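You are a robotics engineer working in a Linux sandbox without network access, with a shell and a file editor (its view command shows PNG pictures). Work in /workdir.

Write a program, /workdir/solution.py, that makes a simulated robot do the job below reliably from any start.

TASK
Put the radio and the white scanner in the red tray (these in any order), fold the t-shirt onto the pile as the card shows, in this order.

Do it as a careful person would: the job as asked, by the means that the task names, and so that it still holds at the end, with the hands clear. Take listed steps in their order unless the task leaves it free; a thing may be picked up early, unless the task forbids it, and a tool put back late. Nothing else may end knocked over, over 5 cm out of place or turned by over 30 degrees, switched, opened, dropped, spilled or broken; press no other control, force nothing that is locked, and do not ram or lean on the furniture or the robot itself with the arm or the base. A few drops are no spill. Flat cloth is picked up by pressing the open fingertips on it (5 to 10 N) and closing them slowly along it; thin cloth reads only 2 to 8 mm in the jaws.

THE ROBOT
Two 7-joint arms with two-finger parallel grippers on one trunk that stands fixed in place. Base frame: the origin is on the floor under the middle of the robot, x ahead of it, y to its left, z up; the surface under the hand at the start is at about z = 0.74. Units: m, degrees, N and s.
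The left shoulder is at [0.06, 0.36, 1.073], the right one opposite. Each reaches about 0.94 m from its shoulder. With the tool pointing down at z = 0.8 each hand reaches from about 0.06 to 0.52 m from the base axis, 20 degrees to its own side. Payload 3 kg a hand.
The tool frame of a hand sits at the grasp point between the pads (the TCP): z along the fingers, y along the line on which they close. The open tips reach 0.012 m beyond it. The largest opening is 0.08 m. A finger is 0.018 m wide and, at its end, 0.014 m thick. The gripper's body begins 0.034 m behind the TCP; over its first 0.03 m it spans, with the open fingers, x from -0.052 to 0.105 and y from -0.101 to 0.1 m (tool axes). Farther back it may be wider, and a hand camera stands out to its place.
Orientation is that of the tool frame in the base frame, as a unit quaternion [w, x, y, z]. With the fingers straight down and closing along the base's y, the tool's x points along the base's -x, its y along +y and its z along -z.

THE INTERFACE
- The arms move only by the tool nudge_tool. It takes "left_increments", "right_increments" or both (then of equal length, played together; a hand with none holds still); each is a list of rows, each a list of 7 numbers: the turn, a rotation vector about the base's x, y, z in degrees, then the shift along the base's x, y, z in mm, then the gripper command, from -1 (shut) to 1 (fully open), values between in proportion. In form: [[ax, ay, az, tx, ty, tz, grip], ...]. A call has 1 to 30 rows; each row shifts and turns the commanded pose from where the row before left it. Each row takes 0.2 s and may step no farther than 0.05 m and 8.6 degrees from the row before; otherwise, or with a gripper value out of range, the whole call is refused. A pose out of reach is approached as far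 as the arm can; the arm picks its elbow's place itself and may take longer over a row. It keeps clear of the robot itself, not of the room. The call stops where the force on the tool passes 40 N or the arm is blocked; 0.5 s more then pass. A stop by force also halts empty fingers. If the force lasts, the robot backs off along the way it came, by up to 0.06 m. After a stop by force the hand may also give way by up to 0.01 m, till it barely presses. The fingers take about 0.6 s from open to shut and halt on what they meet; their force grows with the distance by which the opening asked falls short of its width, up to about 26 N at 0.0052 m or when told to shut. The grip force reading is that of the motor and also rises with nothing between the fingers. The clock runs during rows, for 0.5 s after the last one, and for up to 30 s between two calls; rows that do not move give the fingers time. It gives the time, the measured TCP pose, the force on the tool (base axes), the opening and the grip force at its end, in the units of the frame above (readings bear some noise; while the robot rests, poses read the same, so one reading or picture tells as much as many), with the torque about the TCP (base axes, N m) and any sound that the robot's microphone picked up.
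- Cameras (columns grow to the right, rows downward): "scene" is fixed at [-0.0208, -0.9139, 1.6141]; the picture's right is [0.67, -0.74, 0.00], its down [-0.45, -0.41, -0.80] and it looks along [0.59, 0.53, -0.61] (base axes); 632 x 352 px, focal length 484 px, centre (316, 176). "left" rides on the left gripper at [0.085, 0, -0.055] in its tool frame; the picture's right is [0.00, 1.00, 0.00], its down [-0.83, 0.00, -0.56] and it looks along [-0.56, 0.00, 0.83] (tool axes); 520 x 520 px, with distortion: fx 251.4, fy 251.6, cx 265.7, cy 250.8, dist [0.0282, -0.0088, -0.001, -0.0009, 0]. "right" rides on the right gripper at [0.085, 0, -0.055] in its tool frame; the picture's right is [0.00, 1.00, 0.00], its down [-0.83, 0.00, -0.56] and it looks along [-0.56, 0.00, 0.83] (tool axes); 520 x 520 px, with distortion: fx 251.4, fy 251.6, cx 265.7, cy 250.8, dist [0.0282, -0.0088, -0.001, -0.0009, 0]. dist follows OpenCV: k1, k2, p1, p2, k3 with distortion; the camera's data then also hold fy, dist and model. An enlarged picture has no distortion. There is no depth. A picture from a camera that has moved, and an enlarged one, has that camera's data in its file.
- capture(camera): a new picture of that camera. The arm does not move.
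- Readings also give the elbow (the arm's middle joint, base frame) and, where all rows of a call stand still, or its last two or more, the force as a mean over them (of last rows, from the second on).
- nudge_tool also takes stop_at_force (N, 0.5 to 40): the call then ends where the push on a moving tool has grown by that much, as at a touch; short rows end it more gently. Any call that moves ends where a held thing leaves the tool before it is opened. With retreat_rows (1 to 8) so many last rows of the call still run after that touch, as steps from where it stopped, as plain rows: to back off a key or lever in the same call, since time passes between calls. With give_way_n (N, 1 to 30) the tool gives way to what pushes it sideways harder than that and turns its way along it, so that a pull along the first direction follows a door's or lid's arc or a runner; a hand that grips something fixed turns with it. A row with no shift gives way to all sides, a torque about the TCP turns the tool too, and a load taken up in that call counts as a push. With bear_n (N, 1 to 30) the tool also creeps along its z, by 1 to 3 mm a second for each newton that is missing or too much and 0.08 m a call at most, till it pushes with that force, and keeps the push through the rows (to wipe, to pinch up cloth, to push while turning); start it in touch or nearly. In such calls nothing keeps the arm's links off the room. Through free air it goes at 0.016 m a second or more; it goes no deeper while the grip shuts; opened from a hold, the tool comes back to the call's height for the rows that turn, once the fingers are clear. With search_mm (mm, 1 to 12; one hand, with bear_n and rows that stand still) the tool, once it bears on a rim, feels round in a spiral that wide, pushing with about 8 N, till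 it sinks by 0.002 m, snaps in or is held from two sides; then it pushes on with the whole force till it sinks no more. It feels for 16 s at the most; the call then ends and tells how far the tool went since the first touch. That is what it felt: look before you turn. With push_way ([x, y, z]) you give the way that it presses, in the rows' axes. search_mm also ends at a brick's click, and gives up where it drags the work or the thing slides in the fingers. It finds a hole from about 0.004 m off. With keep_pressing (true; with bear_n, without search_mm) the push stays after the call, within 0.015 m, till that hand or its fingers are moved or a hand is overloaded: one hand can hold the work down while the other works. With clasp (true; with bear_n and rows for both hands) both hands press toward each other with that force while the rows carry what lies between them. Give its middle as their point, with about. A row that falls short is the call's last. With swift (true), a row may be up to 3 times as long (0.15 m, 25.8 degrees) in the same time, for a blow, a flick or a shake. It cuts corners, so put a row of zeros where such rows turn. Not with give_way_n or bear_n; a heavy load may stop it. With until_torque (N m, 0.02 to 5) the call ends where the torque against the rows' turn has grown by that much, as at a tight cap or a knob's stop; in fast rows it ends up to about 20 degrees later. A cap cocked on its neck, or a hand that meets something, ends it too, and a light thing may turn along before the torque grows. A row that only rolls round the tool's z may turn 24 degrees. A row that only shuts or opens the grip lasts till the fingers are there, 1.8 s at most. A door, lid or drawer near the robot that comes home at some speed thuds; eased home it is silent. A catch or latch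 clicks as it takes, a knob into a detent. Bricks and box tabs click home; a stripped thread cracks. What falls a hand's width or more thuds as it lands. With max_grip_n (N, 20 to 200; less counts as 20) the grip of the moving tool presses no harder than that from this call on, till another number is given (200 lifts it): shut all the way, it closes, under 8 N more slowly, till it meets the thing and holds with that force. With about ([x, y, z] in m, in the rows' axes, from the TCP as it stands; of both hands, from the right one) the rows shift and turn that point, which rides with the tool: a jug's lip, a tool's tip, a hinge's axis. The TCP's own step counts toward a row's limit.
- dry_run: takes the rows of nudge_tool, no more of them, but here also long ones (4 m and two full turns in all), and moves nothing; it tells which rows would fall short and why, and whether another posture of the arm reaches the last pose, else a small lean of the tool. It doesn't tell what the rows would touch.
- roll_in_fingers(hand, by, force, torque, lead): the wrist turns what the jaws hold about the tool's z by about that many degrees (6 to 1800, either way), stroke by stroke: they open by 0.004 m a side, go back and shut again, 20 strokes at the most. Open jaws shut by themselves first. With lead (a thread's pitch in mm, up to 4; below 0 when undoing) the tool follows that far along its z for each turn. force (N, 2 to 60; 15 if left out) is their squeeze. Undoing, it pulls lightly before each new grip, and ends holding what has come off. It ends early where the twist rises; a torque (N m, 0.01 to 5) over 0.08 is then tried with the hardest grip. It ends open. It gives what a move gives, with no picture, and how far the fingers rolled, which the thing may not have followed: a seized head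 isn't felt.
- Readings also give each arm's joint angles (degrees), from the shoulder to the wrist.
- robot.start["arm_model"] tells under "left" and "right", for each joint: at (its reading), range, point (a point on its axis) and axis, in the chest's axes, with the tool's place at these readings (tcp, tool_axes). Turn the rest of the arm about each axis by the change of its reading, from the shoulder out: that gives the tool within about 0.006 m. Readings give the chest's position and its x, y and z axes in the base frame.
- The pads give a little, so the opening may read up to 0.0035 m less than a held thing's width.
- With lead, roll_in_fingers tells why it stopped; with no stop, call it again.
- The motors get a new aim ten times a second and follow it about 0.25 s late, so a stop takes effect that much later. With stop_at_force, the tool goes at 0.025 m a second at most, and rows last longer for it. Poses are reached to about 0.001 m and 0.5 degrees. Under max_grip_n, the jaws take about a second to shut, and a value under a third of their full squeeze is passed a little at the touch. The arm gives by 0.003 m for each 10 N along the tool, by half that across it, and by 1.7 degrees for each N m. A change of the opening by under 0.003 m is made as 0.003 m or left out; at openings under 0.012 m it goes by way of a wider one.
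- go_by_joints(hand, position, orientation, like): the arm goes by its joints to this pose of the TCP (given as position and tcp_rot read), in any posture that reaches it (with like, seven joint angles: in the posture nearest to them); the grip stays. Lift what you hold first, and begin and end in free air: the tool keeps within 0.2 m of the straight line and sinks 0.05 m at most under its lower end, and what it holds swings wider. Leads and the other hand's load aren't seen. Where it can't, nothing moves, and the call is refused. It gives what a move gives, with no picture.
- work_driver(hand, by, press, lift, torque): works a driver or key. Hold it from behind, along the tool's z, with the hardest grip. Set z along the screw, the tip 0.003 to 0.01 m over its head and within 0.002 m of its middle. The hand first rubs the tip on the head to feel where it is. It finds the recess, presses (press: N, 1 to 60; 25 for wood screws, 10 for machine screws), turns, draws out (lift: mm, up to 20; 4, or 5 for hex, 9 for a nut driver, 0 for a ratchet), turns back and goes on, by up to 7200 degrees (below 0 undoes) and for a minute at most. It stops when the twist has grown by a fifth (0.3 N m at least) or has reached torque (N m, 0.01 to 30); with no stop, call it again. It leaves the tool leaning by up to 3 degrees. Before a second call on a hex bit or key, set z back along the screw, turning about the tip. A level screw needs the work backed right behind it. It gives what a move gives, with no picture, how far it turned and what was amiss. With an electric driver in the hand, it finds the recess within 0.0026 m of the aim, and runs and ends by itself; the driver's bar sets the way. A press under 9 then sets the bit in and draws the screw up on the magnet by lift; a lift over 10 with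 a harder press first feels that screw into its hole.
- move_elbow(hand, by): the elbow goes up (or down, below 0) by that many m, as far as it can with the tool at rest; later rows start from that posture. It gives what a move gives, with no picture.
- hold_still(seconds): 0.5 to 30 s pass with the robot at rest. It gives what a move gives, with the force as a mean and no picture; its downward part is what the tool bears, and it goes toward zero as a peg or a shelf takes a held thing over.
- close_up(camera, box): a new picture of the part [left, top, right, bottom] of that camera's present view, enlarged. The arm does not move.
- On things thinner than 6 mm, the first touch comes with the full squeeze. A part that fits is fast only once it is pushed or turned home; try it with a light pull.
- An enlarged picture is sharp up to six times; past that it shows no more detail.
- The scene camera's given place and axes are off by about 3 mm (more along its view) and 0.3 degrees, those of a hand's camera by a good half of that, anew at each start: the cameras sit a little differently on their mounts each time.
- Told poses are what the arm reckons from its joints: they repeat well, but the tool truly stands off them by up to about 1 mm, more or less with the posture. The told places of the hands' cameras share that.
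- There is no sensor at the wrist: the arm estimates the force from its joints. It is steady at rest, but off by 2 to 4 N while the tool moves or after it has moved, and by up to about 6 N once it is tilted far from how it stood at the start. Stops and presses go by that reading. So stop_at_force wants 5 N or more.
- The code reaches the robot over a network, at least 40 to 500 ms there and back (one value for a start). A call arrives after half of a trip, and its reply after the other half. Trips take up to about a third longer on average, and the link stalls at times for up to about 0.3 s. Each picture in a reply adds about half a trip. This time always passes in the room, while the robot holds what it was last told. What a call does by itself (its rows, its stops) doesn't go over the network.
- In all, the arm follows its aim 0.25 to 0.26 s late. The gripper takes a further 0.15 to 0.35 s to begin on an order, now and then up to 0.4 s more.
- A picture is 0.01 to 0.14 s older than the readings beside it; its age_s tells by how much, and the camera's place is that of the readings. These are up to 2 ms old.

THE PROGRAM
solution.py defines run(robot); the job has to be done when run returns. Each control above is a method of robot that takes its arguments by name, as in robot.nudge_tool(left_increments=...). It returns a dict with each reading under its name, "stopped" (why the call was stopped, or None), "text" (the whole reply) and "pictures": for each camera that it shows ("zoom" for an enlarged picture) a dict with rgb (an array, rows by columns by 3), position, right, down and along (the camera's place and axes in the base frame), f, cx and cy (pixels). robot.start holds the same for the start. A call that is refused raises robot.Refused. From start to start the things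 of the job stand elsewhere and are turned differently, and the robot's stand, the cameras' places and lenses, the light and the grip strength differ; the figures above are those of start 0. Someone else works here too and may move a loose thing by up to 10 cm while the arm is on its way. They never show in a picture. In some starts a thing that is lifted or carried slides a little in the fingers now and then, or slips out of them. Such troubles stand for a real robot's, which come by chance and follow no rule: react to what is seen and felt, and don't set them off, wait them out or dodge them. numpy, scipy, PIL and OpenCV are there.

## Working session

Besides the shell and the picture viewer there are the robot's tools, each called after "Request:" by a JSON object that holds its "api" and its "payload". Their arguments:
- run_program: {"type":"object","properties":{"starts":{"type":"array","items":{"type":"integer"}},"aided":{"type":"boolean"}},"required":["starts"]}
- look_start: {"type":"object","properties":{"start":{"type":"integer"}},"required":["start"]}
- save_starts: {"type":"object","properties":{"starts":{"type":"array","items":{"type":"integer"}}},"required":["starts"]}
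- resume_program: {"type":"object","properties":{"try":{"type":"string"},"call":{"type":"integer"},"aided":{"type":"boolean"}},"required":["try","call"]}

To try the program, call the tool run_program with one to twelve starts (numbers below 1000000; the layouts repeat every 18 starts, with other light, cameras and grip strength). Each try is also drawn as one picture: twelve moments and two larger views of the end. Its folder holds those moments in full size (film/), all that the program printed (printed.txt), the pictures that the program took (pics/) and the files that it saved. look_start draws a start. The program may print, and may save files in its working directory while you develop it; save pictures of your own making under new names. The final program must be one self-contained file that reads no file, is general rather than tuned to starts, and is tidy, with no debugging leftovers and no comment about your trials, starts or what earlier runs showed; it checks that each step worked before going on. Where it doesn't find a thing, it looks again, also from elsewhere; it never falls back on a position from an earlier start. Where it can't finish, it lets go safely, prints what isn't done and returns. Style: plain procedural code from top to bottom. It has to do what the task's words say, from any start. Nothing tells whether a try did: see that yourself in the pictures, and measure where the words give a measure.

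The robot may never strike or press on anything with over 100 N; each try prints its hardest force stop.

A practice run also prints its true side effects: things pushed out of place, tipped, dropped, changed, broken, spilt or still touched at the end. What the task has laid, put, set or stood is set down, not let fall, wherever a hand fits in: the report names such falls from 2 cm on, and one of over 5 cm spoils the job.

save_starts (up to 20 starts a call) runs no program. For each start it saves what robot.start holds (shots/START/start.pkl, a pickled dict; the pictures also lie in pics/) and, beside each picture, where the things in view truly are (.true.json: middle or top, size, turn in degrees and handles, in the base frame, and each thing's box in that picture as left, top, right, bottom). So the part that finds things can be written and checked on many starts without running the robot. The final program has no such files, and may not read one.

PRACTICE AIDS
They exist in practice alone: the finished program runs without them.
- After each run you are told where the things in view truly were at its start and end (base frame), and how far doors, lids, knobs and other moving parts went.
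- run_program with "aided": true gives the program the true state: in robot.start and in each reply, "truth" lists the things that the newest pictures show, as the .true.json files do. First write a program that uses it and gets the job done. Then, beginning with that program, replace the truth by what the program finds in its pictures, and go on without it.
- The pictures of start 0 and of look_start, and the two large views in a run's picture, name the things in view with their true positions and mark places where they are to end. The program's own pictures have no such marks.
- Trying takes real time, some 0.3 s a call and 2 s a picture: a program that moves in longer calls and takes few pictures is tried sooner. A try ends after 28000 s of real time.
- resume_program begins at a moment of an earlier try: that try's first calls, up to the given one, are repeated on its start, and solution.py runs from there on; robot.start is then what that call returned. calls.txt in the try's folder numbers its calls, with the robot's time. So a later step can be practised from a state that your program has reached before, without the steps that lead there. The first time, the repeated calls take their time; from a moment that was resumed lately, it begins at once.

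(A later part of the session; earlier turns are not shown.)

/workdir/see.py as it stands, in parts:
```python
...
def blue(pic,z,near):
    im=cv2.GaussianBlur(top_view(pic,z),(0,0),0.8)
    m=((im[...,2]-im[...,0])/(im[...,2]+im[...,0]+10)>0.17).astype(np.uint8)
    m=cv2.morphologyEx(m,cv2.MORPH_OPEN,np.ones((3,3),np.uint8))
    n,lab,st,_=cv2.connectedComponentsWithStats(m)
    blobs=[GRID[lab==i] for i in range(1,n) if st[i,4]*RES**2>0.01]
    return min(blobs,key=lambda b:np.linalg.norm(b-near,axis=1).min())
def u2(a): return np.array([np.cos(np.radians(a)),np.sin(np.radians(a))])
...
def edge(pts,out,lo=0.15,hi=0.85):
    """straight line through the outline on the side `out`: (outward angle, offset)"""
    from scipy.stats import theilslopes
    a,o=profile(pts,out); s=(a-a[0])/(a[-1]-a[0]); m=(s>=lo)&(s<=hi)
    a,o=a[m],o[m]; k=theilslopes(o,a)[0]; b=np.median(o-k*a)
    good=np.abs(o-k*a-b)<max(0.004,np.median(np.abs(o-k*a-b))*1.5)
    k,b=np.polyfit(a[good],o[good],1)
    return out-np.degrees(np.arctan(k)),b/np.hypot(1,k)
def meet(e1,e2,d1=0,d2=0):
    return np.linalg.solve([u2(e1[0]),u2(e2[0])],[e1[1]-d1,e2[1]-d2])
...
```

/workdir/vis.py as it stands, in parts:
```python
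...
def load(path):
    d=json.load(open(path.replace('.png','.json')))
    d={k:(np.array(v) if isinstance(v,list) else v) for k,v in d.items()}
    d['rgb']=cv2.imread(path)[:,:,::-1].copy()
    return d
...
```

Request:
{"api": "run_program", "payload": {"starts": [216,217,218,219,220,221,222,223,224,225,226,227], "aided": true}}

```text
start 216: the program ran to its end; ended at 11 s after 7 calls; force stops 0; side effects: none; picture: runs/015_start216/film.png
truly, at the start (base frame, m): radio middle [0.536, 0.109, 0.753], turned 100.0 degrees; red tray top [0.52, 0.37, 0.744], turned -90.0 degrees; white scanner middle [0.646, 0.198, 0.751], turned 91.0 degrees; blue t-shirt middle [0.598, -0.207, 0.762], its own corners (two of the hem, then the upper outer ends) [[0.565, -0.284, 0.743], [0.381, -0.167, 0.742], [0.73, 0.066, 0.748], [0.513, -0.348, 0.741]], the middle of its top edge [0.802, -0.241, 0.742], 37% lying open; red tray middle [0.52, 0.37, 0.755], turned -90.0 degrees
truly, at the end (base frame, m): radio middle [0.536, 0.109, 0.753], turned 100.0 degrees; red tray top [0.52, 0.37, 0.744], turned -90.0 degrees; white scanner middle [0.646, 0.198, 0.751], turned 91.0 degrees; blue t-shirt middle [0.598, -0.207, 0.762], its own corners (two of the hem, then the upper outer ends) [[0.565, -0.284, 0.743], [0.381, -0.167, 0.742], [0.73, 0.066, 0.748], [0.513, -0.348, 0.741]], the middle of its top edge [0.802, -0.241, 0.742], 37% lying open; red tray middle [0.52, 0.37, 0.755], turned -90.0 degrees

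start 217: the program ran to its end; ended at 11 s after 7 calls; force stops 0; side effects: none; picture: runs/015_start217/film.png
truly, at the start (base frame, m): radio middle [0.487, 0.168, 0.753], turned -1.0 degrees; red tray top [0.52, 0.37, 0.744], turned -90.0 degrees; white scanner middle [0.767, 0.15, 0.751], turned 19.0 degrees; blue t-shirt middle [0.506, -0.213, 0.762], its own corners (two of the hem, then the upper outer ends) [[0.475, -0.29, 0.743], [0.289, -0.177, 0.742], [0.633, 0.062, 0.748], [0.424, -0.356, 0.741]], the middle of its top edge [0.712, -0.243, 0.742], 37% lying open; red tray middle [0.52, 0.37, 0.755], turned -90.0 degrees
truly, at the end (base frame, m): radio middle [0.487, 0.168, 0.753], turned -1.0 degrees; red tray top [0.52, 0.37, 0.744], turned -90.0 degrees; white scanner middle [0.767, 0.15, 0.751], turned 19.0 degrees; blue t-shirt middle [0.506, -0.213, 0.762], its own corners (two of the hem, then the upper outer ends) [[0.475, -0.29, 0.743], [0.289, -0.177, 0.742], [0.633, 0.062, 0.748], [0.424, -0.356, 0.741]], the middle of its top edge [0.712, -0.243, 0.742], 37% lying open; red tray middle [0.52, 0.37, 0.755], turned -90.0 degrees

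start 218: the program ran to its end; ended at 9 s after 7 calls; force stops 0; side effects: none; picture: runs/015_start218/film.png
truly, at the start (base frame, m): radio middle [0.3, 0.021, 0.753], turned -95.0 degrees; red tray top [0.47, 0.22, 0.744], turned -90.0 degrees; white scanner middle [0.396, -0.018, 0.751], turned -47.0 degrees; blue t-shirt middle [0.565, -0.345, 0.762], its own corners (two of the hem, then the upper outer ends) [[0.54, -0.424, 0.743], [0.345, -0.327, 0.742], [0.668, -0.06, 0.748], [0.495, -0.494, 0.741]], the middle of its top edge [0.772, -0.357, 0.742], 37% lying open; red tray middle [0.47, 0.22, 0.755], turned -90.0 degrees
truly, at the end (base frame, m): radio middle [0.3, 0.021, 0.753], turned -95.0 degrees; red tray top [0.47, 0.22, 0.744], turned -90.0 degrees; white scanner middle [0.396, -0.018, 0.751], turned -47.0 degrees; blue t-shirt middle [0.565, -0.345, 0.762], its own corners (two of the hem, then the upper outer ends) [[0.54, -0.424, 0.743], [0.345, -0.327, 0.742], [0.668, -0.06, 0.748], [0.495, -0.494, 0.741]], the middle of its top edge [0.772, -0.357, 0.742], 37% lying open

start 219: the program ran to its end; ended at 9 s after 7 calls; force stops 0; side effects: none; picture: runs/015_start219/film.png
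truly, at the start (base frame, m): radio middle [0.556, -0.043, 0.753], turned -142.0 degrees; red tray top [0.67, 0.27, 0.744], turned -90.0 degrees; white scanner middle [0.706, 0.06, 0.751], turned -19.0 degrees; blue t-shirt middle [0.7, -0.306, 0.762], its own corners (two of the hem, then the upper outer ends) [[0.667, -0.382, 0.743], [0.484, -0.265, 0.742], [0.834, -0.034, 0.748], [0.615, -0.447, 0.741]], the middle of its top edge [0.905, -0.34, 0.742], 37% lying open; red tray middle [0.67, 0.27, 0.755], turned -90.0 degrees
truly, at the end (base frame, m): radio middle [0.556, -0.043, 0.753], turned -142.0 degrees; red tray top [0.67, 0.27, 0.744], turned -90.0 degrees; white scanner middle [0.706, 0.06, 0.751], turned -19.0 degrees; blue t-shirt middle [0.7, -0.306, 0.762], its own corners (two of the hem, then the upper outer ends) [[0.667, -0.382, 0.743], [0.484, -0.265, 0.742], [0.834, -0.034, 0.748], [0.615, -0.447, 0.741]], the middle of its top edge [0.905, -0.34, 0.742], 37% lying open

start 220: the program ran to its end; ended at 10 s after 7 calls; force stops 0; side effects: none; picture: runs/015_start220/film.png
truly, at the start (base frame, m): radio middle [0.388, 0.159, 0.753], turned 179.0 degrees; red tray top [0.47, 0.42, 0.744], turned -90.0 degrees; white scanner middle [0.627, 0.248, 0.751], turned -118.0 degrees; blue t-shirt middle [0.581, -0.14, 0.762], its own corners (two of the hem, then the upper outer ends) [[0.558, -0.22, 0.743], [0.36, -0.129, 0.742], [0.675, 0.148, 0.748], [0.516, -0.291, 0.741]], the middle of its top edge [0.788, -0.146, 0.742], 37% lying open; red tray middle [0.47, 0.42, 0.755], turned -90.0 degrees
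truly, at the end (base frame, m): radio middle [0.388, 0.159, 0.753], turned 179.0 degrees; red tray top [0.47, 0.42, 0.744], turned -90.0 degrees; white scanner middle [0.627, 0.248, 0.751], turned -118.0 degrees; blue t-shirt middle [0.581, -0.14, 0.762], its own corners (two of the hem, then the upper outer ends) [[0.558, -0.22, 0.743], [0.36, -0.129, 0.742], [0.675, 0.148, 0.748], [0.516, -0.291, 0.741]], the middle of its top edge [0.788, -0.146, 0.742], 37% lying open; red tray middle [0.47, 0.42, 0.755], turned -90.0 degrees

start 221: the program ran to its end; ended at 10 s after 7 calls; force stops 0; side effects: none; picture: runs/015_start221/film.png
truly, at the start (base frame, m): radio middle [0.477, 0.062, 0.753], turned -87.0 degrees; red tray top [0.52, 0.27, 0.744], turned -90.0 degrees; white scanner middle [0.673, 0.105, 0.751], turned 18.0 degrees; blue t-shirt middle [0.612, -0.291, 0.762], its own corners (two of the hem, then the upper outer ends) [[0.585, -0.37, 0.743], [0.392, -0.266, 0.742], [0.724, -0.009, 0.748], [0.537, -0.438, 0.741]], the middle of its top edge [0.818, -0.31, 0.742], 37% lying open; red tray middle [0.52, 0.27, 0.755], turned -90.0 degrees
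truly, at the end (base frame, m): radio middle [0.477, 0.062, 0.753], turned -87.0 degrees; red tray top [0.52, 0.27, 0.744], turned -90.0 degrees; white scanner middle [0.673, 0.105, 0.751], turned 18.0 degrees; blue t-shirt middle [0.612, -0.291, 0.762], its own corners (two of the hem, then the upper outer ends) [[0.585, -0.37, 0.743], [0.392, -0.266, 0.742], [0.724, -0.009, 0.748], [0.537, -0.438, 0.741]], the middle of its top edge [0.818, -0.31, 0.742], 37% lying open; red tray middle [0.52, 0.27, 0.755], turned -90.0 degrees

start 222: the program ran to its end; ended at 10 s after 7 calls; force stops 0; side effects: none; picture: runs/015_start222/film.png
truly, at the start (base frame, m): radio middle [0.431, 0.11, 0.753], turned 81.0 degrees; red tray top [0.47, 0.37, 0.744], turned -90.0 degrees; white scanner middle [0.606, 0.232, 0.751], turned 73.0 degrees; blue t-shirt middle [0.487, -0.194, 0.762], its own corners (two of the hem, then the upper outer ends) [[0.457, -0.272, 0.743], [0.268, -0.163, 0.742], [0.608, 0.084, 0.748], [0.408, -0.338, 0.741]], the middle of its top edge [0.693, -0.219, 0.742], 37% lying open; red tray middle [0.47, 0.37, 0.755], turned -90.0 degrees
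truly, at the end (base frame, m): radio middle [0.431, 0.11, 0.753], turned 81.0 degrees; red tray top [0.47, 0.37, 0.744], turned -90.0 degrees; white scanner middle [0.606, 0.232, 0.751], turned 73.0 degrees; blue t-shirt middle [0.487, -0.194, 0.762], its own corners (two of the hem, then the upper outer ends) [[0.457, -0.272, 0.743], [0.268, -0.163, 0.742], [0.608, 0.084, 0.748], [0.408, -0.338, 0.741]], the middle of its top edge [0.693, -0.219, 0.742], 37% lying open; red tray middle [0.47, 0.37, 0.755], turned -90.0 degrees

start 223: the program ran to its end; ended at 10 s after 7 calls; force stops 0; side effects: none; picture: runs/015_start223/film.png
truly, at the start (base frame, m): radio middle [0.361, 0.122, 0.753], turned -20.0 degrees; red tray top [0.52, 0.37, 0.744], turned -90.0 degrees; white scanner middle [0.706, 0.235, 0.751], turned 152.0 degrees; blue t-shirt middle [0.585, -0.193, 0.762], its own corners (two of the hem, then the upper outer ends) [[0.547, -0.267, 0.742], [0.372, -0.136, 0.742], [0.738, 0.069, 0.748], [0.49, -0.327, 0.741]], the middle of its top edge [0.787, -0.242, 0.742], 37% lying open; red tray middle [0.52, 0.37, 0.755], turned -90.0 degrees
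truly, at the end (base frame, m): radio middle [0.361, 0.122, 0.753], turned -20.0 degrees; red tray top [0.52, 0.37, 0.744], turned -90.0 degrees; white scanner middle [0.706, 0.235, 0.751], turned 152.0 degrees; blue t-shirt middle [0.585, -0.193, 0.762], its own corners (two of the hem, then the upper outer ends) [[0.547, -0.267, 0.742], [0.372, -0.136, 0.742], [0.738, 0.069, 0.748], [0.49, -0.327, 0.741]], the middle of its top edge [0.787, -0.242, 0.742], 37% lying open; red tray middle [0.52, 0.37, 0.755], turned -90.0 degrees

start 224: the program ran to its end; ended at 12 s after 7 calls; force stops 0; side effects: none; picture: runs/015_start224/film.png
truly, at the start (base frame, m): radio middle [0.546, 0.135, 0.753], turned -3.0 degrees; red tray top [0.52, 0.42, 0.744], turned -90.0 degrees; white scanner middle [0.587, 0.245, 0.751], turned -35.0 degrees; blue t-shirt middle [0.549, -0.141, 0.762], its own corners (two of the hem, then the upper outer ends) [[0.512, -0.215, 0.743], [0.335, -0.088, 0.742], [0.697, 0.123, 0.748], [0.456, -0.277, 0.741]], the middle of its top edge [0.751, -0.187, 0.742], 37% lying open; red tray middle [0.52, 0.42, 0.755], turned -90.0 degrees
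truly, at the end (base frame, m): radio middle [0.546, 0.135, 0.753], turned -3.0 degrees; red tray top [0.52, 0.42, 0.744], turned -90.0 degrees; white scanner middle [0.587, 0.245, 0.751], turned -35.0 degrees; blue t-shirt middle [0.549, -0.141, 0.762], its own corners (two of the hem, then the upper outer ends) [[0.512, -0.215, 0.743], [0.335, -0.088, 0.742], [0.697, 0.123, 0.748], [0.456, -0.277, 0.741]], the middle of its top edge [0.751, -0.187, 0.742], 37% lying open; red tray middle [0.52, 0.42, 0.755], turned -90.0 degrees

start 225: the program ran to its end; ended at 10 s after 7 calls; force stops 0; side effects: none; picture: runs/015_start225/film.png
truly, at the start (base frame, m): radio middle [0.328, 0.083, 0.753], turned 75.0 degrees; red tray top [0.47, 0.37, 0.744], turned -90.0 degrees; white scanner middle [0.434, 0.077, 0.751], turned 115.0 degrees; blue t-shirt middle [0.489, -0.215, 0.762], its own corners (two of the hem, then the upper outer ends) [[0.457, -0.292, 0.743], [0.272, -0.177, 0.742], [0.618, 0.06, 0.748], [0.406, -0.357, 0.741]], the middle of its top edge [0.694, -0.246, 0.742], 37% lying open; red tray middle [0.47, 0.37, 0.755], turned -90.0 degrees
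truly, at the end (base frame, m): radio middle [0.328, 0.083, 0.753], turned 75.0 degrees; red tray top [0.47, 0.37, 0.744], turned -90.0 degrees; white scanner middle [0.434, 0.077, 0.751], turned 115.0 degrees; blue t-shirt middle [0.489, -0.215, 0.762], its own corners (two of the hem, then the upper outer ends) [[0.457, -0.292, 0.743], [0.272, -0.177, 0.742], [0.618, 0.06, 0.748], [0.406, -0.357, 0.741]], the middle of its top edge [0.694, -0.246, 0.742], 37% lying open; red tray middle [0.47, 0.37, 0.755], turned -90.0 degrees

start 226: the program ran to its end; ended at 11 s after 7 calls; force stops 0; side effects: none; picture: runs/015_start226/film.png
truly, at the start (base frame, m): radio middle [0.434, 0.099, 0.753], turned -116.0 degrees; red tray top [0.52, 0.37, 0.744], turned -90.0 degrees; white scanner middle [0.591, 0.206, 0.751], turned 76.0 degrees; blue t-shirt middle [0.547, -0.195, 0.762], its own corners (two of the hem, then the upper outer ends) [[0.516, -0.272, 0.743], [0.329, -0.161, 0.742], [0.671, 0.082, 0.748], [0.466, -0.339, 0.741]], the middle of its top edge [0.752, -0.222, 0.742], 37% lying open; red tray middle [0.52, 0.37, 0.755], turned -90.0 degrees
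truly, at the end (base frame, m): radio middle [0.434, 0.099, 0.753], turned -116.0 degrees; red tray top [0.52, 0.37, 0.744], turned -90.0 degrees; white scanner middle [0.591, 0.206, 0.751], turned 76.0 degrees; blue t-shirt middle [0.547, -0.195, 0.762], its own corners (two of the hem, then the upper outer ends) [[0.516, -0.272, 0.743], [0.329, -0.161, 0.742], [0.671, 0.082, 0.748], [0.466, -0.339, 0.741]], the middle of its top edge [0.752, -0.222, 0.742], 37% lying open; red tray middle [0.52, 0.37, 0.755], turned -90.0 degrees

start 227: the program ran to its end; ended at 10 s after 7 calls; force stops 0; side effects: none; picture: runs/015_start227/film.png
truly, at the start (base frame, m): radio middle [0.303, 0.048, 0.753], turned 151.0 degrees; red tray top [0.47, 0.22, 0.744], turned -90.0 degrees; white scanner middle [0.507, -0.018, 0.751], turned 122.0 degrees; blue t-shirt middle [0.497, -0.335, 0.762], its own corners (two of the hem, then the upper outer ends) [[0.467, -0.412, 0.743], [0.279, -0.302, 0.742], [0.619, -0.057, 0.748], [0.417, -0.479, 0.741]], the middle of its top edge [0.703, -0.361, 0.742], 37% lying open; red tray middle [0.47, 0.22, 0.755], turned -90.0 degrees
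truly, at the end (base frame, m): radio middle [0.303, 0.048, 0.753], turned 151.0 degrees; red tray top [0.47, 0.22, 0.744], turned -90.0 degrees; white scanner middle [0.507, -0.018, 0.751], turned 122.0 degrees; blue t-shirt middle [0.497, -0.335, 0.762], its own corners (two of the hem, then the upper outer ends) [[0.467, -0.412, 0.743], [0.279, -0.302, 0.742], [0.619, -0.057, 0.748], [0.417, -0.479, 0.741]], the middle of its top edge [0.703, -0.361, 0.742], 37% lying open
```

Request:
{"api": "run_program", "payload": {"starts": [228,229,230,231,232,233], "aided": true}}

```text
start 228: the program ran to its end; ended at 10 s after 7 calls; force stops 0; side effects: none; picture: runs/016_start228/film.png
truly, at the start (base frame, m): radio middle [0.434, 0.019, 0.753], turned 60.0 degrees; red tray top [0.47, 0.27, 0.744], turned -90.0 degrees; white scanner middle [0.603, 0.088, 0.751], turned -44.0 degrees; blue t-shirt middle [0.498, -0.302, 0.762], its own corners (two of the hem, then the upper outer ends) [[0.467, -0.379, 0.743], [0.28, -0.268, 0.742], [0.622, -0.025, 0.748], [0.417, -0.445, 0.741]], the middle of its top edge [0.703, -0.33, 0.742], 37% lying open; red tray middle [0.47, 0.27, 0.755], turned -90.0 degrees
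truly, at the end (base frame, m): radio middle [0.434, 0.019, 0.753], turned 60.0 degrees; red tray top [0.47, 0.27, 0.744], turned -90.0 degrees; white scanner middle [0.603, 0.088, 0.751], turned -44.0 degrees; blue t-shirt middle [0.498, -0.302, 0.762], its own corners (two of the hem, then the upper outer ends) [[0.467, -0.379, 0.743], [0.28, -0.268, 0.742], [0.622, -0.025, 0.748], [0.417, -0.445, 0.741]], the middle of its top edge [0.703, -0.33, 0.742], 37% lying open; red tray middle [0.47, 0.27, 0.755], turned -90.0 degrees

start 229: the program ran to its end; ended at 9 s after 7 calls; force stops 0; side effects: none; picture: runs/016_start229/film.png
truly, at the start (base frame, m): radio middle [0.402, 0.133, 0.753], turned -73.0 degrees; red tray top [0.57, 0.37, 0.744], turned -90.0 degrees; white scanner middle [0.737, 0.193, 0.751], turned -39.0 degrees; blue t-shirt middle [0.626, -0.174, 0.762], its own corners (two of the hem, then the upper outer ends) [[0.595, -0.251, 0.743], [0.409, -0.137, 0.742], [0.754, 0.101, 0.748], [0.544, -0.317, 0.741]], the middle of its top edge [0.831, -0.204, 0.742], 37% lying open; red tray middle [0.57, 0.37, 0.755], turned -90.0 degrees
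truly, at the end (base frame, m): radio middle [0.402, 0.133, 0.753], turned -73.0 degrees; red tray top [0.57, 0.37, 0.744], turned -90.0 degrees; white scanner middle [0.737, 0.193, 0.751], turned -39.0 degrees; blue t-shirt middle [0.626, -0.174, 0.762], its own corners (two of the hem, then the upper outer ends) [[0.595, -0.251, 0.743], [0.409, -0.137, 0.742], [0.754, 0.101, 0.748], [0.544, -0.317, 0.741]], the middle of its top edge [0.831, -0.204, 0.742], 37% lying open; red tray middle [0.57, 0.37, 0.755], turned -90.0 degrees

start 230: the program ran to its end; ended at 9 s after 7 calls; force stops 0; side effects: none; picture: runs/016_start230/film.png
truly, at the start (base frame, m): radio middle [0.384, 0.106, 0.753], turned 24.0 degrees; red tray top [0.47, 0.37, 0.744], turned -90.0 degrees; white scanner middle [0.628, 0.189, 0.751], turned 46.0 degrees; blue t-shirt middle [0.527, -0.193, 0.762], its own corners (two of the hem, then the upper outer ends) [[0.492, -0.268, 0.743], [0.312, -0.144, 0.742], [0.671, 0.074, 0.748], [0.437, -0.331, 0.741]], the middle of its top edge [0.731, -0.235, 0.742], 37% lying open; red tray middle [0.47, 0.37, 0.755], turned -90.0 degrees
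truly, at the end (base frame, m): radio middle [0.384, 0.106, 0.753], turned 24.0 degrees; red tray top [0.47, 0.37, 0.744], turned -90.0 degrees; white scanner middle [0.628, 0.189, 0.751], turned 46.0 degrees; blue t-shirt middle [0.527, -0.193, 0.762], its own corners (two of the hem, then the upper outer ends) [[0.492, -0.268, 0.743], [0.312, -0.144, 0.742], [0.671, 0.074, 0.748], [0.437, -0.331, 0.741]], the middle of its top edge [0.731, -0.235, 0.742], 37% lying open; red tray middle [0.47, 0.37, 0.755], turned -90.0 degrees

start 231: the program ran to its end; ended at 9 s after 7 calls; force stops 0; side effects: none; picture: runs/016_start231/film.png
truly, at the start (base frame, m): radio middle [0.434, 0.164, 0.753], turned 150.0 degrees; red tray top [0.52, 0.42, 0.744], turned -90.0 degrees; white scanner middle [0.615, 0.234, 0.751], turned 113.0 degrees; blue t-shirt middle [0.576, -0.134, 0.762], its own corners (two of the hem, then the upper outer ends) [[0.548, -0.212, 0.743], [0.357, -0.106, 0.742], [0.693, 0.146, 0.748], [0.5, -0.28, 0.741]], the middle of its top edge [0.783, -0.156, 0.742], 37% lying open; red tray middle [0.52, 0.42, 0.755], turned -90.0 degrees
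truly, at the end (base frame, m): radio middle [0.434, 0.164, 0.753], turned 150.0 degrees; red tray top [0.52, 0.42, 0.744], turned -90.0 degrees; white scanner middle [0.615, 0.234, 0.751], turned 113.0 degrees; blue t-shirt middle [0.576, -0.134, 0.762], its own corners (two of the hem, then the upper outer ends) [[0.548, -0.212, 0.743], [0.357, -0.106, 0.742], [0.693, 0.146, 0.748], [0.5, -0.28, 0.741]], the middle of its top edge [0.783, -0.156, 0.742], 37% lying open; red tray middle [0.52, 0.42, 0.755], turned -90.0 degrees

start 232: the program ran to its end; ended at 13 s after 7 calls; force stops 0; side effects: none; picture: runs/016_start232/film.png
truly, at the start (base frame, m): radio middle [0.327, 0.173, 0.753], turned 33.0 degrees; red tray top [0.47, 0.37, 0.744], turned -90.0 degrees; white scanner middle [0.56, 0.154, 0.751], turned -111.0 degrees; blue t-shirt middle [0.464, -0.185, 0.762], its own corners (two of the hem, then the upper outer ends) [[0.422, -0.257, 0.743], [0.254, -0.119, 0.742], [0.628, 0.07, 0.748], [0.363, -0.315, 0.741]], the middle of its top edge [0.663, -0.243, 0.742], 37% lying open; red tray middle [0.47, 0.37, 0.755], turned -90.0 degrees
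truly, at the end (base frame, m): radio middle [0.327, 0.173, 0.753], turned 33.0 degrees; red tray top [0.47, 0.37, 0.744], turned -90.0 degrees; white scanner middle [0.56, 0.154, 0.751], turned -111.0 degrees; blue t-shirt middle [0.464, -0.185, 0.762], its own corners (two of the hem, then the upper outer ends) [[0.422, -0.257, 0.743], [0.254, -0.119, 0.742], [0.628, 0.07, 0.748], [0.363, -0.315, 0.741]], the middle of its top edge [0.663, -0.243, 0.742], 37% lying open; red tray middle [0.47, 0.37, 0.755], turned -90.0 degrees

start 233: the program ran to its end; ended at 9 s after 7 calls; force stops 0; side effects: none; picture: runs/016_start233/film.png
truly, at the start (base frame, m): radio middle [0.634, 0.168, 0.753], turned 61.0 degrees; red tray top [0.57, 0.37, 0.744], turned -90.0 degrees; white scanner middle [0.734, 0.228, 0.751], turned 96.0 degrees; blue t-shirt middle [0.577, -0.194, 0.762], its own corners (two of the hem, then the upper outer ends) [[0.54, -0.268, 0.743], [0.363, -0.141, 0.742], [0.724, 0.071, 0.748], [0.485, -0.33, 0.741]], the middle of its top edge [0.78, -0.239, 0.742], 37% lying open; red tray middle [0.57, 0.37, 0.755], turned -90.0 degrees
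truly, at the end (base frame, m): radio middle [0.634, 0.168, 0.753], turned 61.0 degrees; red tray top [0.57, 0.37, 0.744], turned -90.0 degrees; white scanner middle [0.734, 0.228, 0.751], turned 96.0 degrees; blue t-shirt middle [0.577, -0.194, 0.762], its own corners (two of the hem, then the upper outer ends) [[0.54, -0.268, 0.743], [0.363, -0.141, 0.742], [0.724, 0.071, 0.748], [0.485, -0.33, 0.741]], the middle of its top edge [0.78, -0.239, 0.742], 37% lying open; red tray middle [0.57, 0.37, 0.755], turned -90.0 degrees
```

```bash
cd /workdir; cat osheet.py; cat vis.py | head -30; python osheet.py tmp/a.png 6 0.0032 0.1 1.0 -0.25 0.6 0.745 $(for k in $(seq 216 233); do ls runs/01[56]_start$k/pics/*_left.png | tail -1; done); python osheet.py tmp/b.png 6 0.003 0.15 1.05 -0.6 0.2 0.743 $(for k in $(seq 216 233); do ls runs/01[56]_start$k/pics/*_right.png | sed -n 2p; done); cat runs/015_start216/log.txt | cut -c1-150
```

```text
import sys,glob
from vis import *
# usage: osheet.py out cols res x0 x1 y0 y1 z files...
out=sys.argv[1]; cols=int(sys.argv[2]); res,x0,x1,y0,y1,z=map(float,sys.argv[3:9])
ims=[]
for f in sys.argv[9:]:
    im=ortho(load(f),z=z,x0=x0,x1=x1,y0=y0,y1=y1,res=res)
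    cv2.putText(im,f.split('/')[1]+' '+f.split('/')[-1][:-4],(30,im.shape[0]-6),0,0.45,(0,255,0),1); ims.append(im)
rows=[np.hstack(ims[i:i+cols]) for i in range(0,len(ims),cols)]
W=max(r.shape[1] for r in rows)
cv2.imwrite(out,np.vstack([np.pad(r,((0,0),(0,W-r.shape[1]),(0,0))) for r in rows]))
import cv2, json, numpy as np
def load(path):
    d=json.load(open(path.replace('.png','.json')))
    d={k:(np.array(v) if isinstance(v,list) else v) for k,v in d.items()}
    d['rgb']=cv2.imread(path)[:,:,::-1].copy()
    return d
def project(pic,P):
    d=np.asarray(P,float)-pic['position']
    z=d@pic['along']; x=d@pic['right']/z; y=d@pic['down']/z
    if pic.get('dist') is not None:
        k1,k2,p1,p2,k3=pic['dist']; r2=np.minimum(x*x+y*y,2.5); g=1+k1*r2+k2*r2**2+k3*r2**3
        x,y=x*g+2*p1*x*y+p2*(r2+2*x*x), y*g+p1*(r2+2*y*y)+2*p2*x*y
    u=pic['f']*x+pic['cx']; v=pic.get('fy',pic['f'])*y+pic['cy']
    u=np.where(z>0.01,u,-1e4)
    return np.stack([u,v],-1)
def ortho(pic,z=0.742,x0=0.1,x1=1.1,y0=-0.9,y1=0.7,res=0.0015,grid=True):
    xs=np.arange(x1,x0,-res); ys=np.arange(y1,y0,-res)
    X,Y=np.meshgrid(xs,ys,indexing='ij')
    uv=project(pic,np.stack([X,Y,np.full_like(X,z)],-1)).astype(np.float32)
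    im=cv2.remap(pic['rgb'][:,:,::-1],uv[...,0],uv[...,1],cv2.INTER_CUBIC)
    if grid:
        ov=im.copy()
        for x in np.arange(np.ceil(x0*10)/10,x1,0.1):
            r=int(round((x1-x)/res)); cv2.line(ov,(0,r),(im.shape[1],r),(0,255,255),1); cv2.putText(im,'%.1f'%x,(2,r-2),0,0.4,(0,0,255),1)
        for y in np.arange(np.ceil(y0*10)/10,y1,0.1):
            c=int(round((y1-y)/res)); cv2.line(ov,(c,0),(c,im.shape[0]),(0,255,255),1); cv2.putText(im,'%.1f'%y,(c+2,12),0,0.4,(0,0,255),1)
        im=cv2.addWeighted(im,0.75,ov,0.25,0)
    return im
home         t=2.0 real=1 l [0.52 0.22 1.28] F[0.1, -0.3, -0.5] o0.0801 r [ 0.629 -0.221  1.066] F[-1.9, -2.1, -1.8] o0.0801 
[8.1, -2.3, 6.7, 88.2, 4.3, 108.6, 15.6]
home         t=4.7 real=3 l [0.45 0.45 1.15] F[-0.3, -1.7, 2.8] o0.0801 r [ 0.629 -0.22   1.066] F[-1.0, -2.5, -4.4] o0.0801 
[-30.0, -29.6, 14.2, 135.4, 7.5, 73.6, -19.8]
home         t=7.0 real=4 l [0.45 0.45 1.15] F[-1.6, -1.8, 2.9] o0.0801 r [ 0.6   -0.2    1.279] F[1.2, -2.3, -1.5] o0.0801 
[10.1, 16.0, 6.2, 64.2, 2.7, 114.4, 17.1]
home         t=10.2 real=7 l [0.45 0.45 1.15] F[-1.7, -1.4, 3.4] o0.0801 r [ 0.6   -0.619  1.25 ] F[0.2, -2.4, -2.1] o0.0801 
[-14.5, 22.3, -12.5, 60.0, -2.3, 111.8, -27.5]
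```

View /workdir/tmp/a.png

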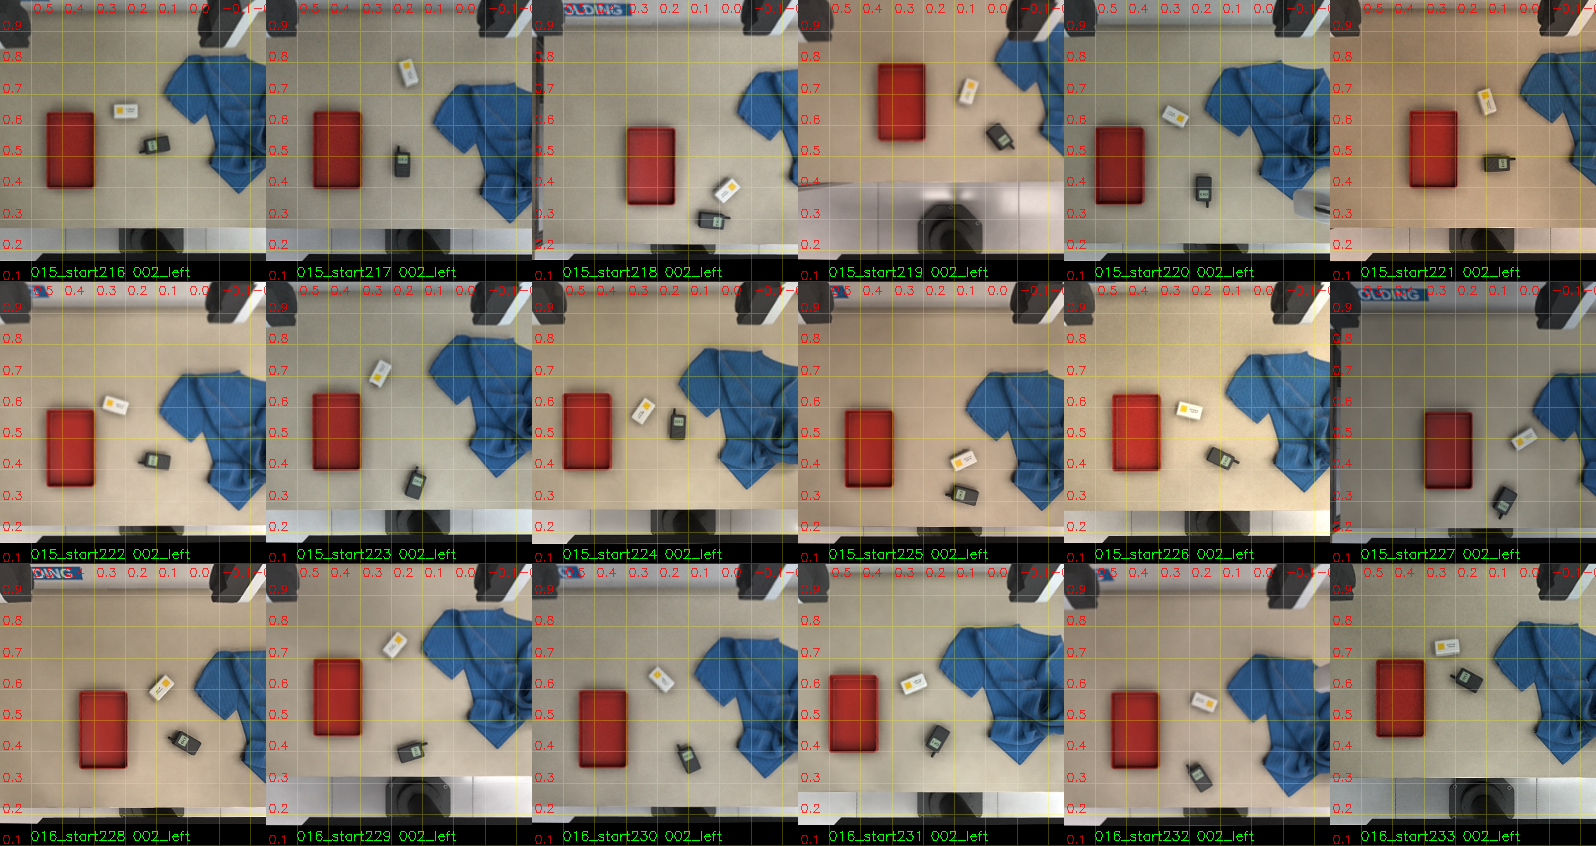

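View /workdir/tmp/b.png

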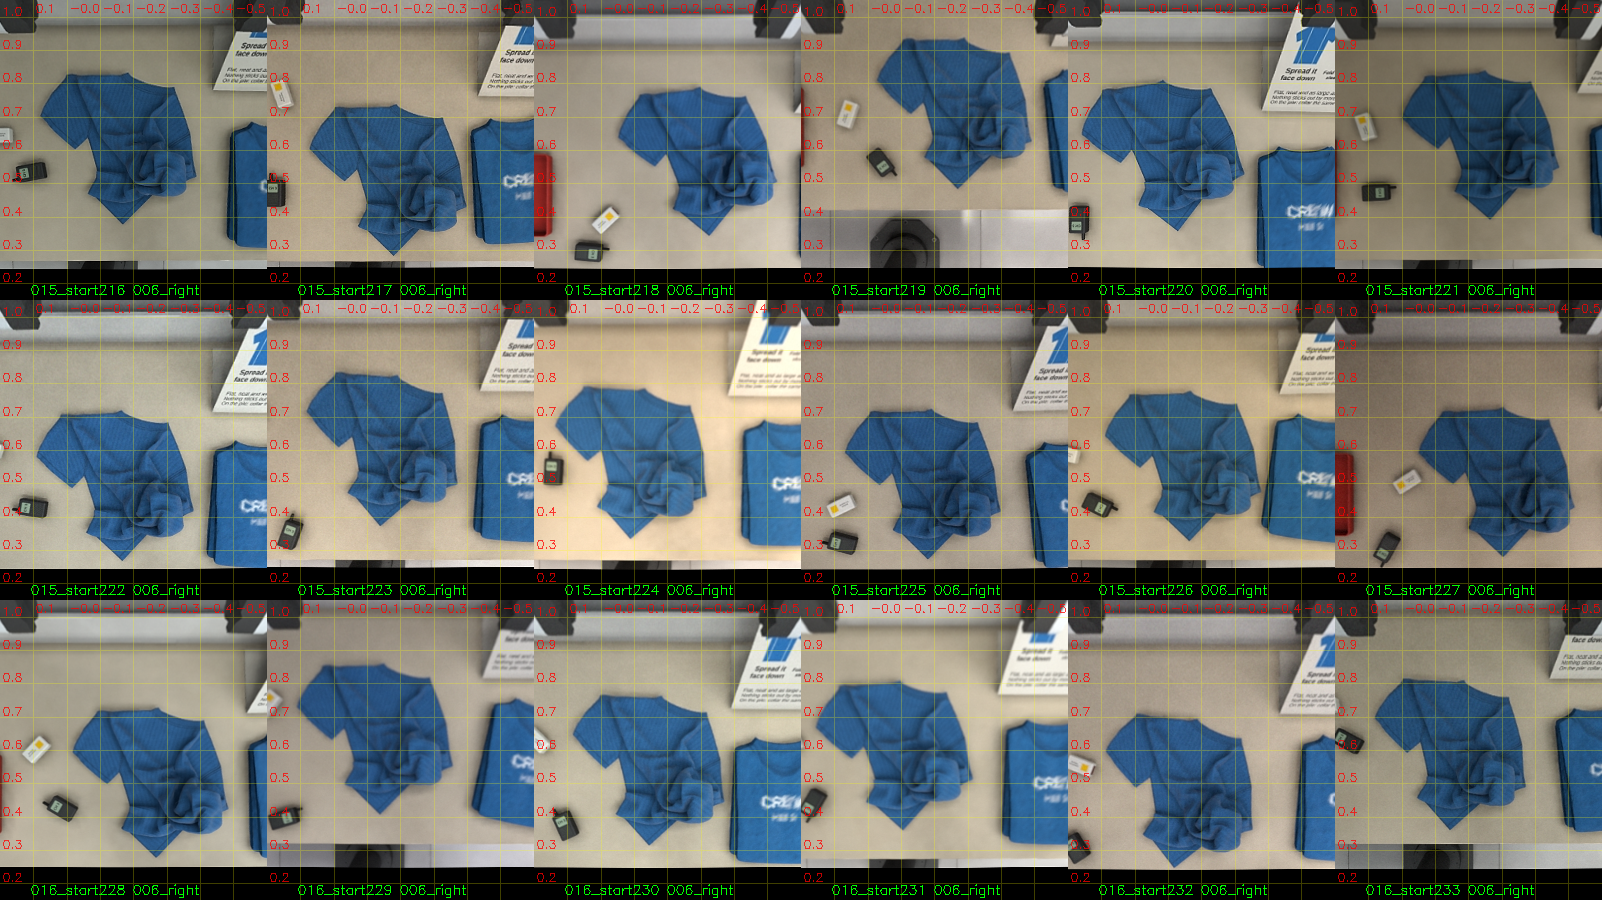

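```bash
cd /workdir; python osheet.py tmp/a.png 6 0.003 0.2 1.0 -1.08 -0.3 0.772 $(for k in $(seq 216 233); do ls runs/01[56]_start$k/pics/*_right.png | sed -n 3p; done); cat > tmp/t.py <<'E'
import sys,glob,json; sys.path.insert(0,'.')
import numpy as np,cv2
from vis import load
exec(open('see.py').read())
for k in range(216,234):
    d=glob.glob(f'runs/01[56]_start{k}')[0]
    T=json.load(open(d+'/truth0.json')); tray=[t for t in T if t['name']=='red tray' and 'centre' in t][0]['centre']
    pic=load(sorted(glob.glob(d+'/pics/*_right.png'))[2])
    pts=blue(pic,0.772,[tray[0],tray[1]-1.0])
    a=(edge(pts,90)[0]+edge(pts,270)[0]+edge(pts,180)[0]-540)/3
    l,r,n=edge(pts,a+90),edge(pts,a+270),edge(pts,a+180)
    q=(meet(n,l)+meet(n,r))/2; L=(pts@u2(a)).max()-q@u2(a); c=q+u2(a)*L/2
    W=np.linalg.norm(meet(n,l,0.17)-meet(n,r,0.17))
    print(k-216,'xe %.3f'%(tray[0]-0.245),'trayedge %.3f'%(tray[1]-0.075),'pile',c.round(3),round(a,1),round(L,3),round(W,3),'room %.3f'%(tray[1]-0.075-pts[:,1].max()))
E
python tmp/t.py
```

```text
0 xe 0.275 trayedge 0.295 pile [ 0.497 -0.624] -0.5 0.357 0.277 room 0.777
1 xe 0.275 trayedge 0.295 pile [ 0.512 -0.555] 4.6 0.356 0.276 room 0.701
2 xe 0.225 trayedge 0.145 pile [ 0.443 -0.737] 0.2 0.347 0.277 room 0.743
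3 xe 0.425 trayedge 0.195 pile [ 0.662 -0.677] 6.7 0.352 0.276 room 0.719
4 xe 0.225 trayedge 0.345 pile [ 0.438 -0.508] 1.3 0.335 0.277 room 0.709
5 xe 0.275 trayedge 0.195 pile [ 0.515 -0.707] 2.4 0.35 0.274 room 0.761
6 xe 0.225 trayedge 0.295 pile [ 0.444 -0.567] -1.5 0.35 0.275 room 0.719
7 xe 0.275 trayedge 0.295 pile [ 0.515 -0.567] -2.0 0.356 0.275 room 0.717
8 xe 0.275 trayedge 0.345 pile [ 0.504 -0.563] 0.8 0.353 0.273 room 0.767
9 xe 0.225 trayedge 0.295 pile [ 0.45 -0.63] 5.5 0.355 0.275 room 0.767
10 xe 0.275 trayedge 0.295 pile [ 0.516 -0.539] -6.4 0.352 0.272 room 0.683
11 xe 0.225 trayedge 0.145 pile [ 0.445 -0.772] 3.6 0.351 0.278 room 0.765
12 xe 0.225 trayedge 0.195 pile [ 0.47  -0.686] 2.6 0.355 0.277 room 0.737
13 xe 0.325 trayedge 0.295 pile [ 0.557 -0.58 ] -10.3 0.353 0.275 room 0.713
14 xe 0.225 trayedge 0.295 pile [ 0.453 -0.533] -0.4 0.356 0.273 room 0.689
15 xe 0.275 trayedge 0.345 pile [ 0.505 -0.548] -0.2 0.35 0.271 room 0.755
16 xe 0.225 trayedge 0.295 pile [ 0.456 -0.63 ] -3.1 0.356 0.275 room 0.779
17 xe 0.325 trayedge 0.295 pile [ 0.549 -0.614] 7.2 0.352 0.274 room 0.755
```

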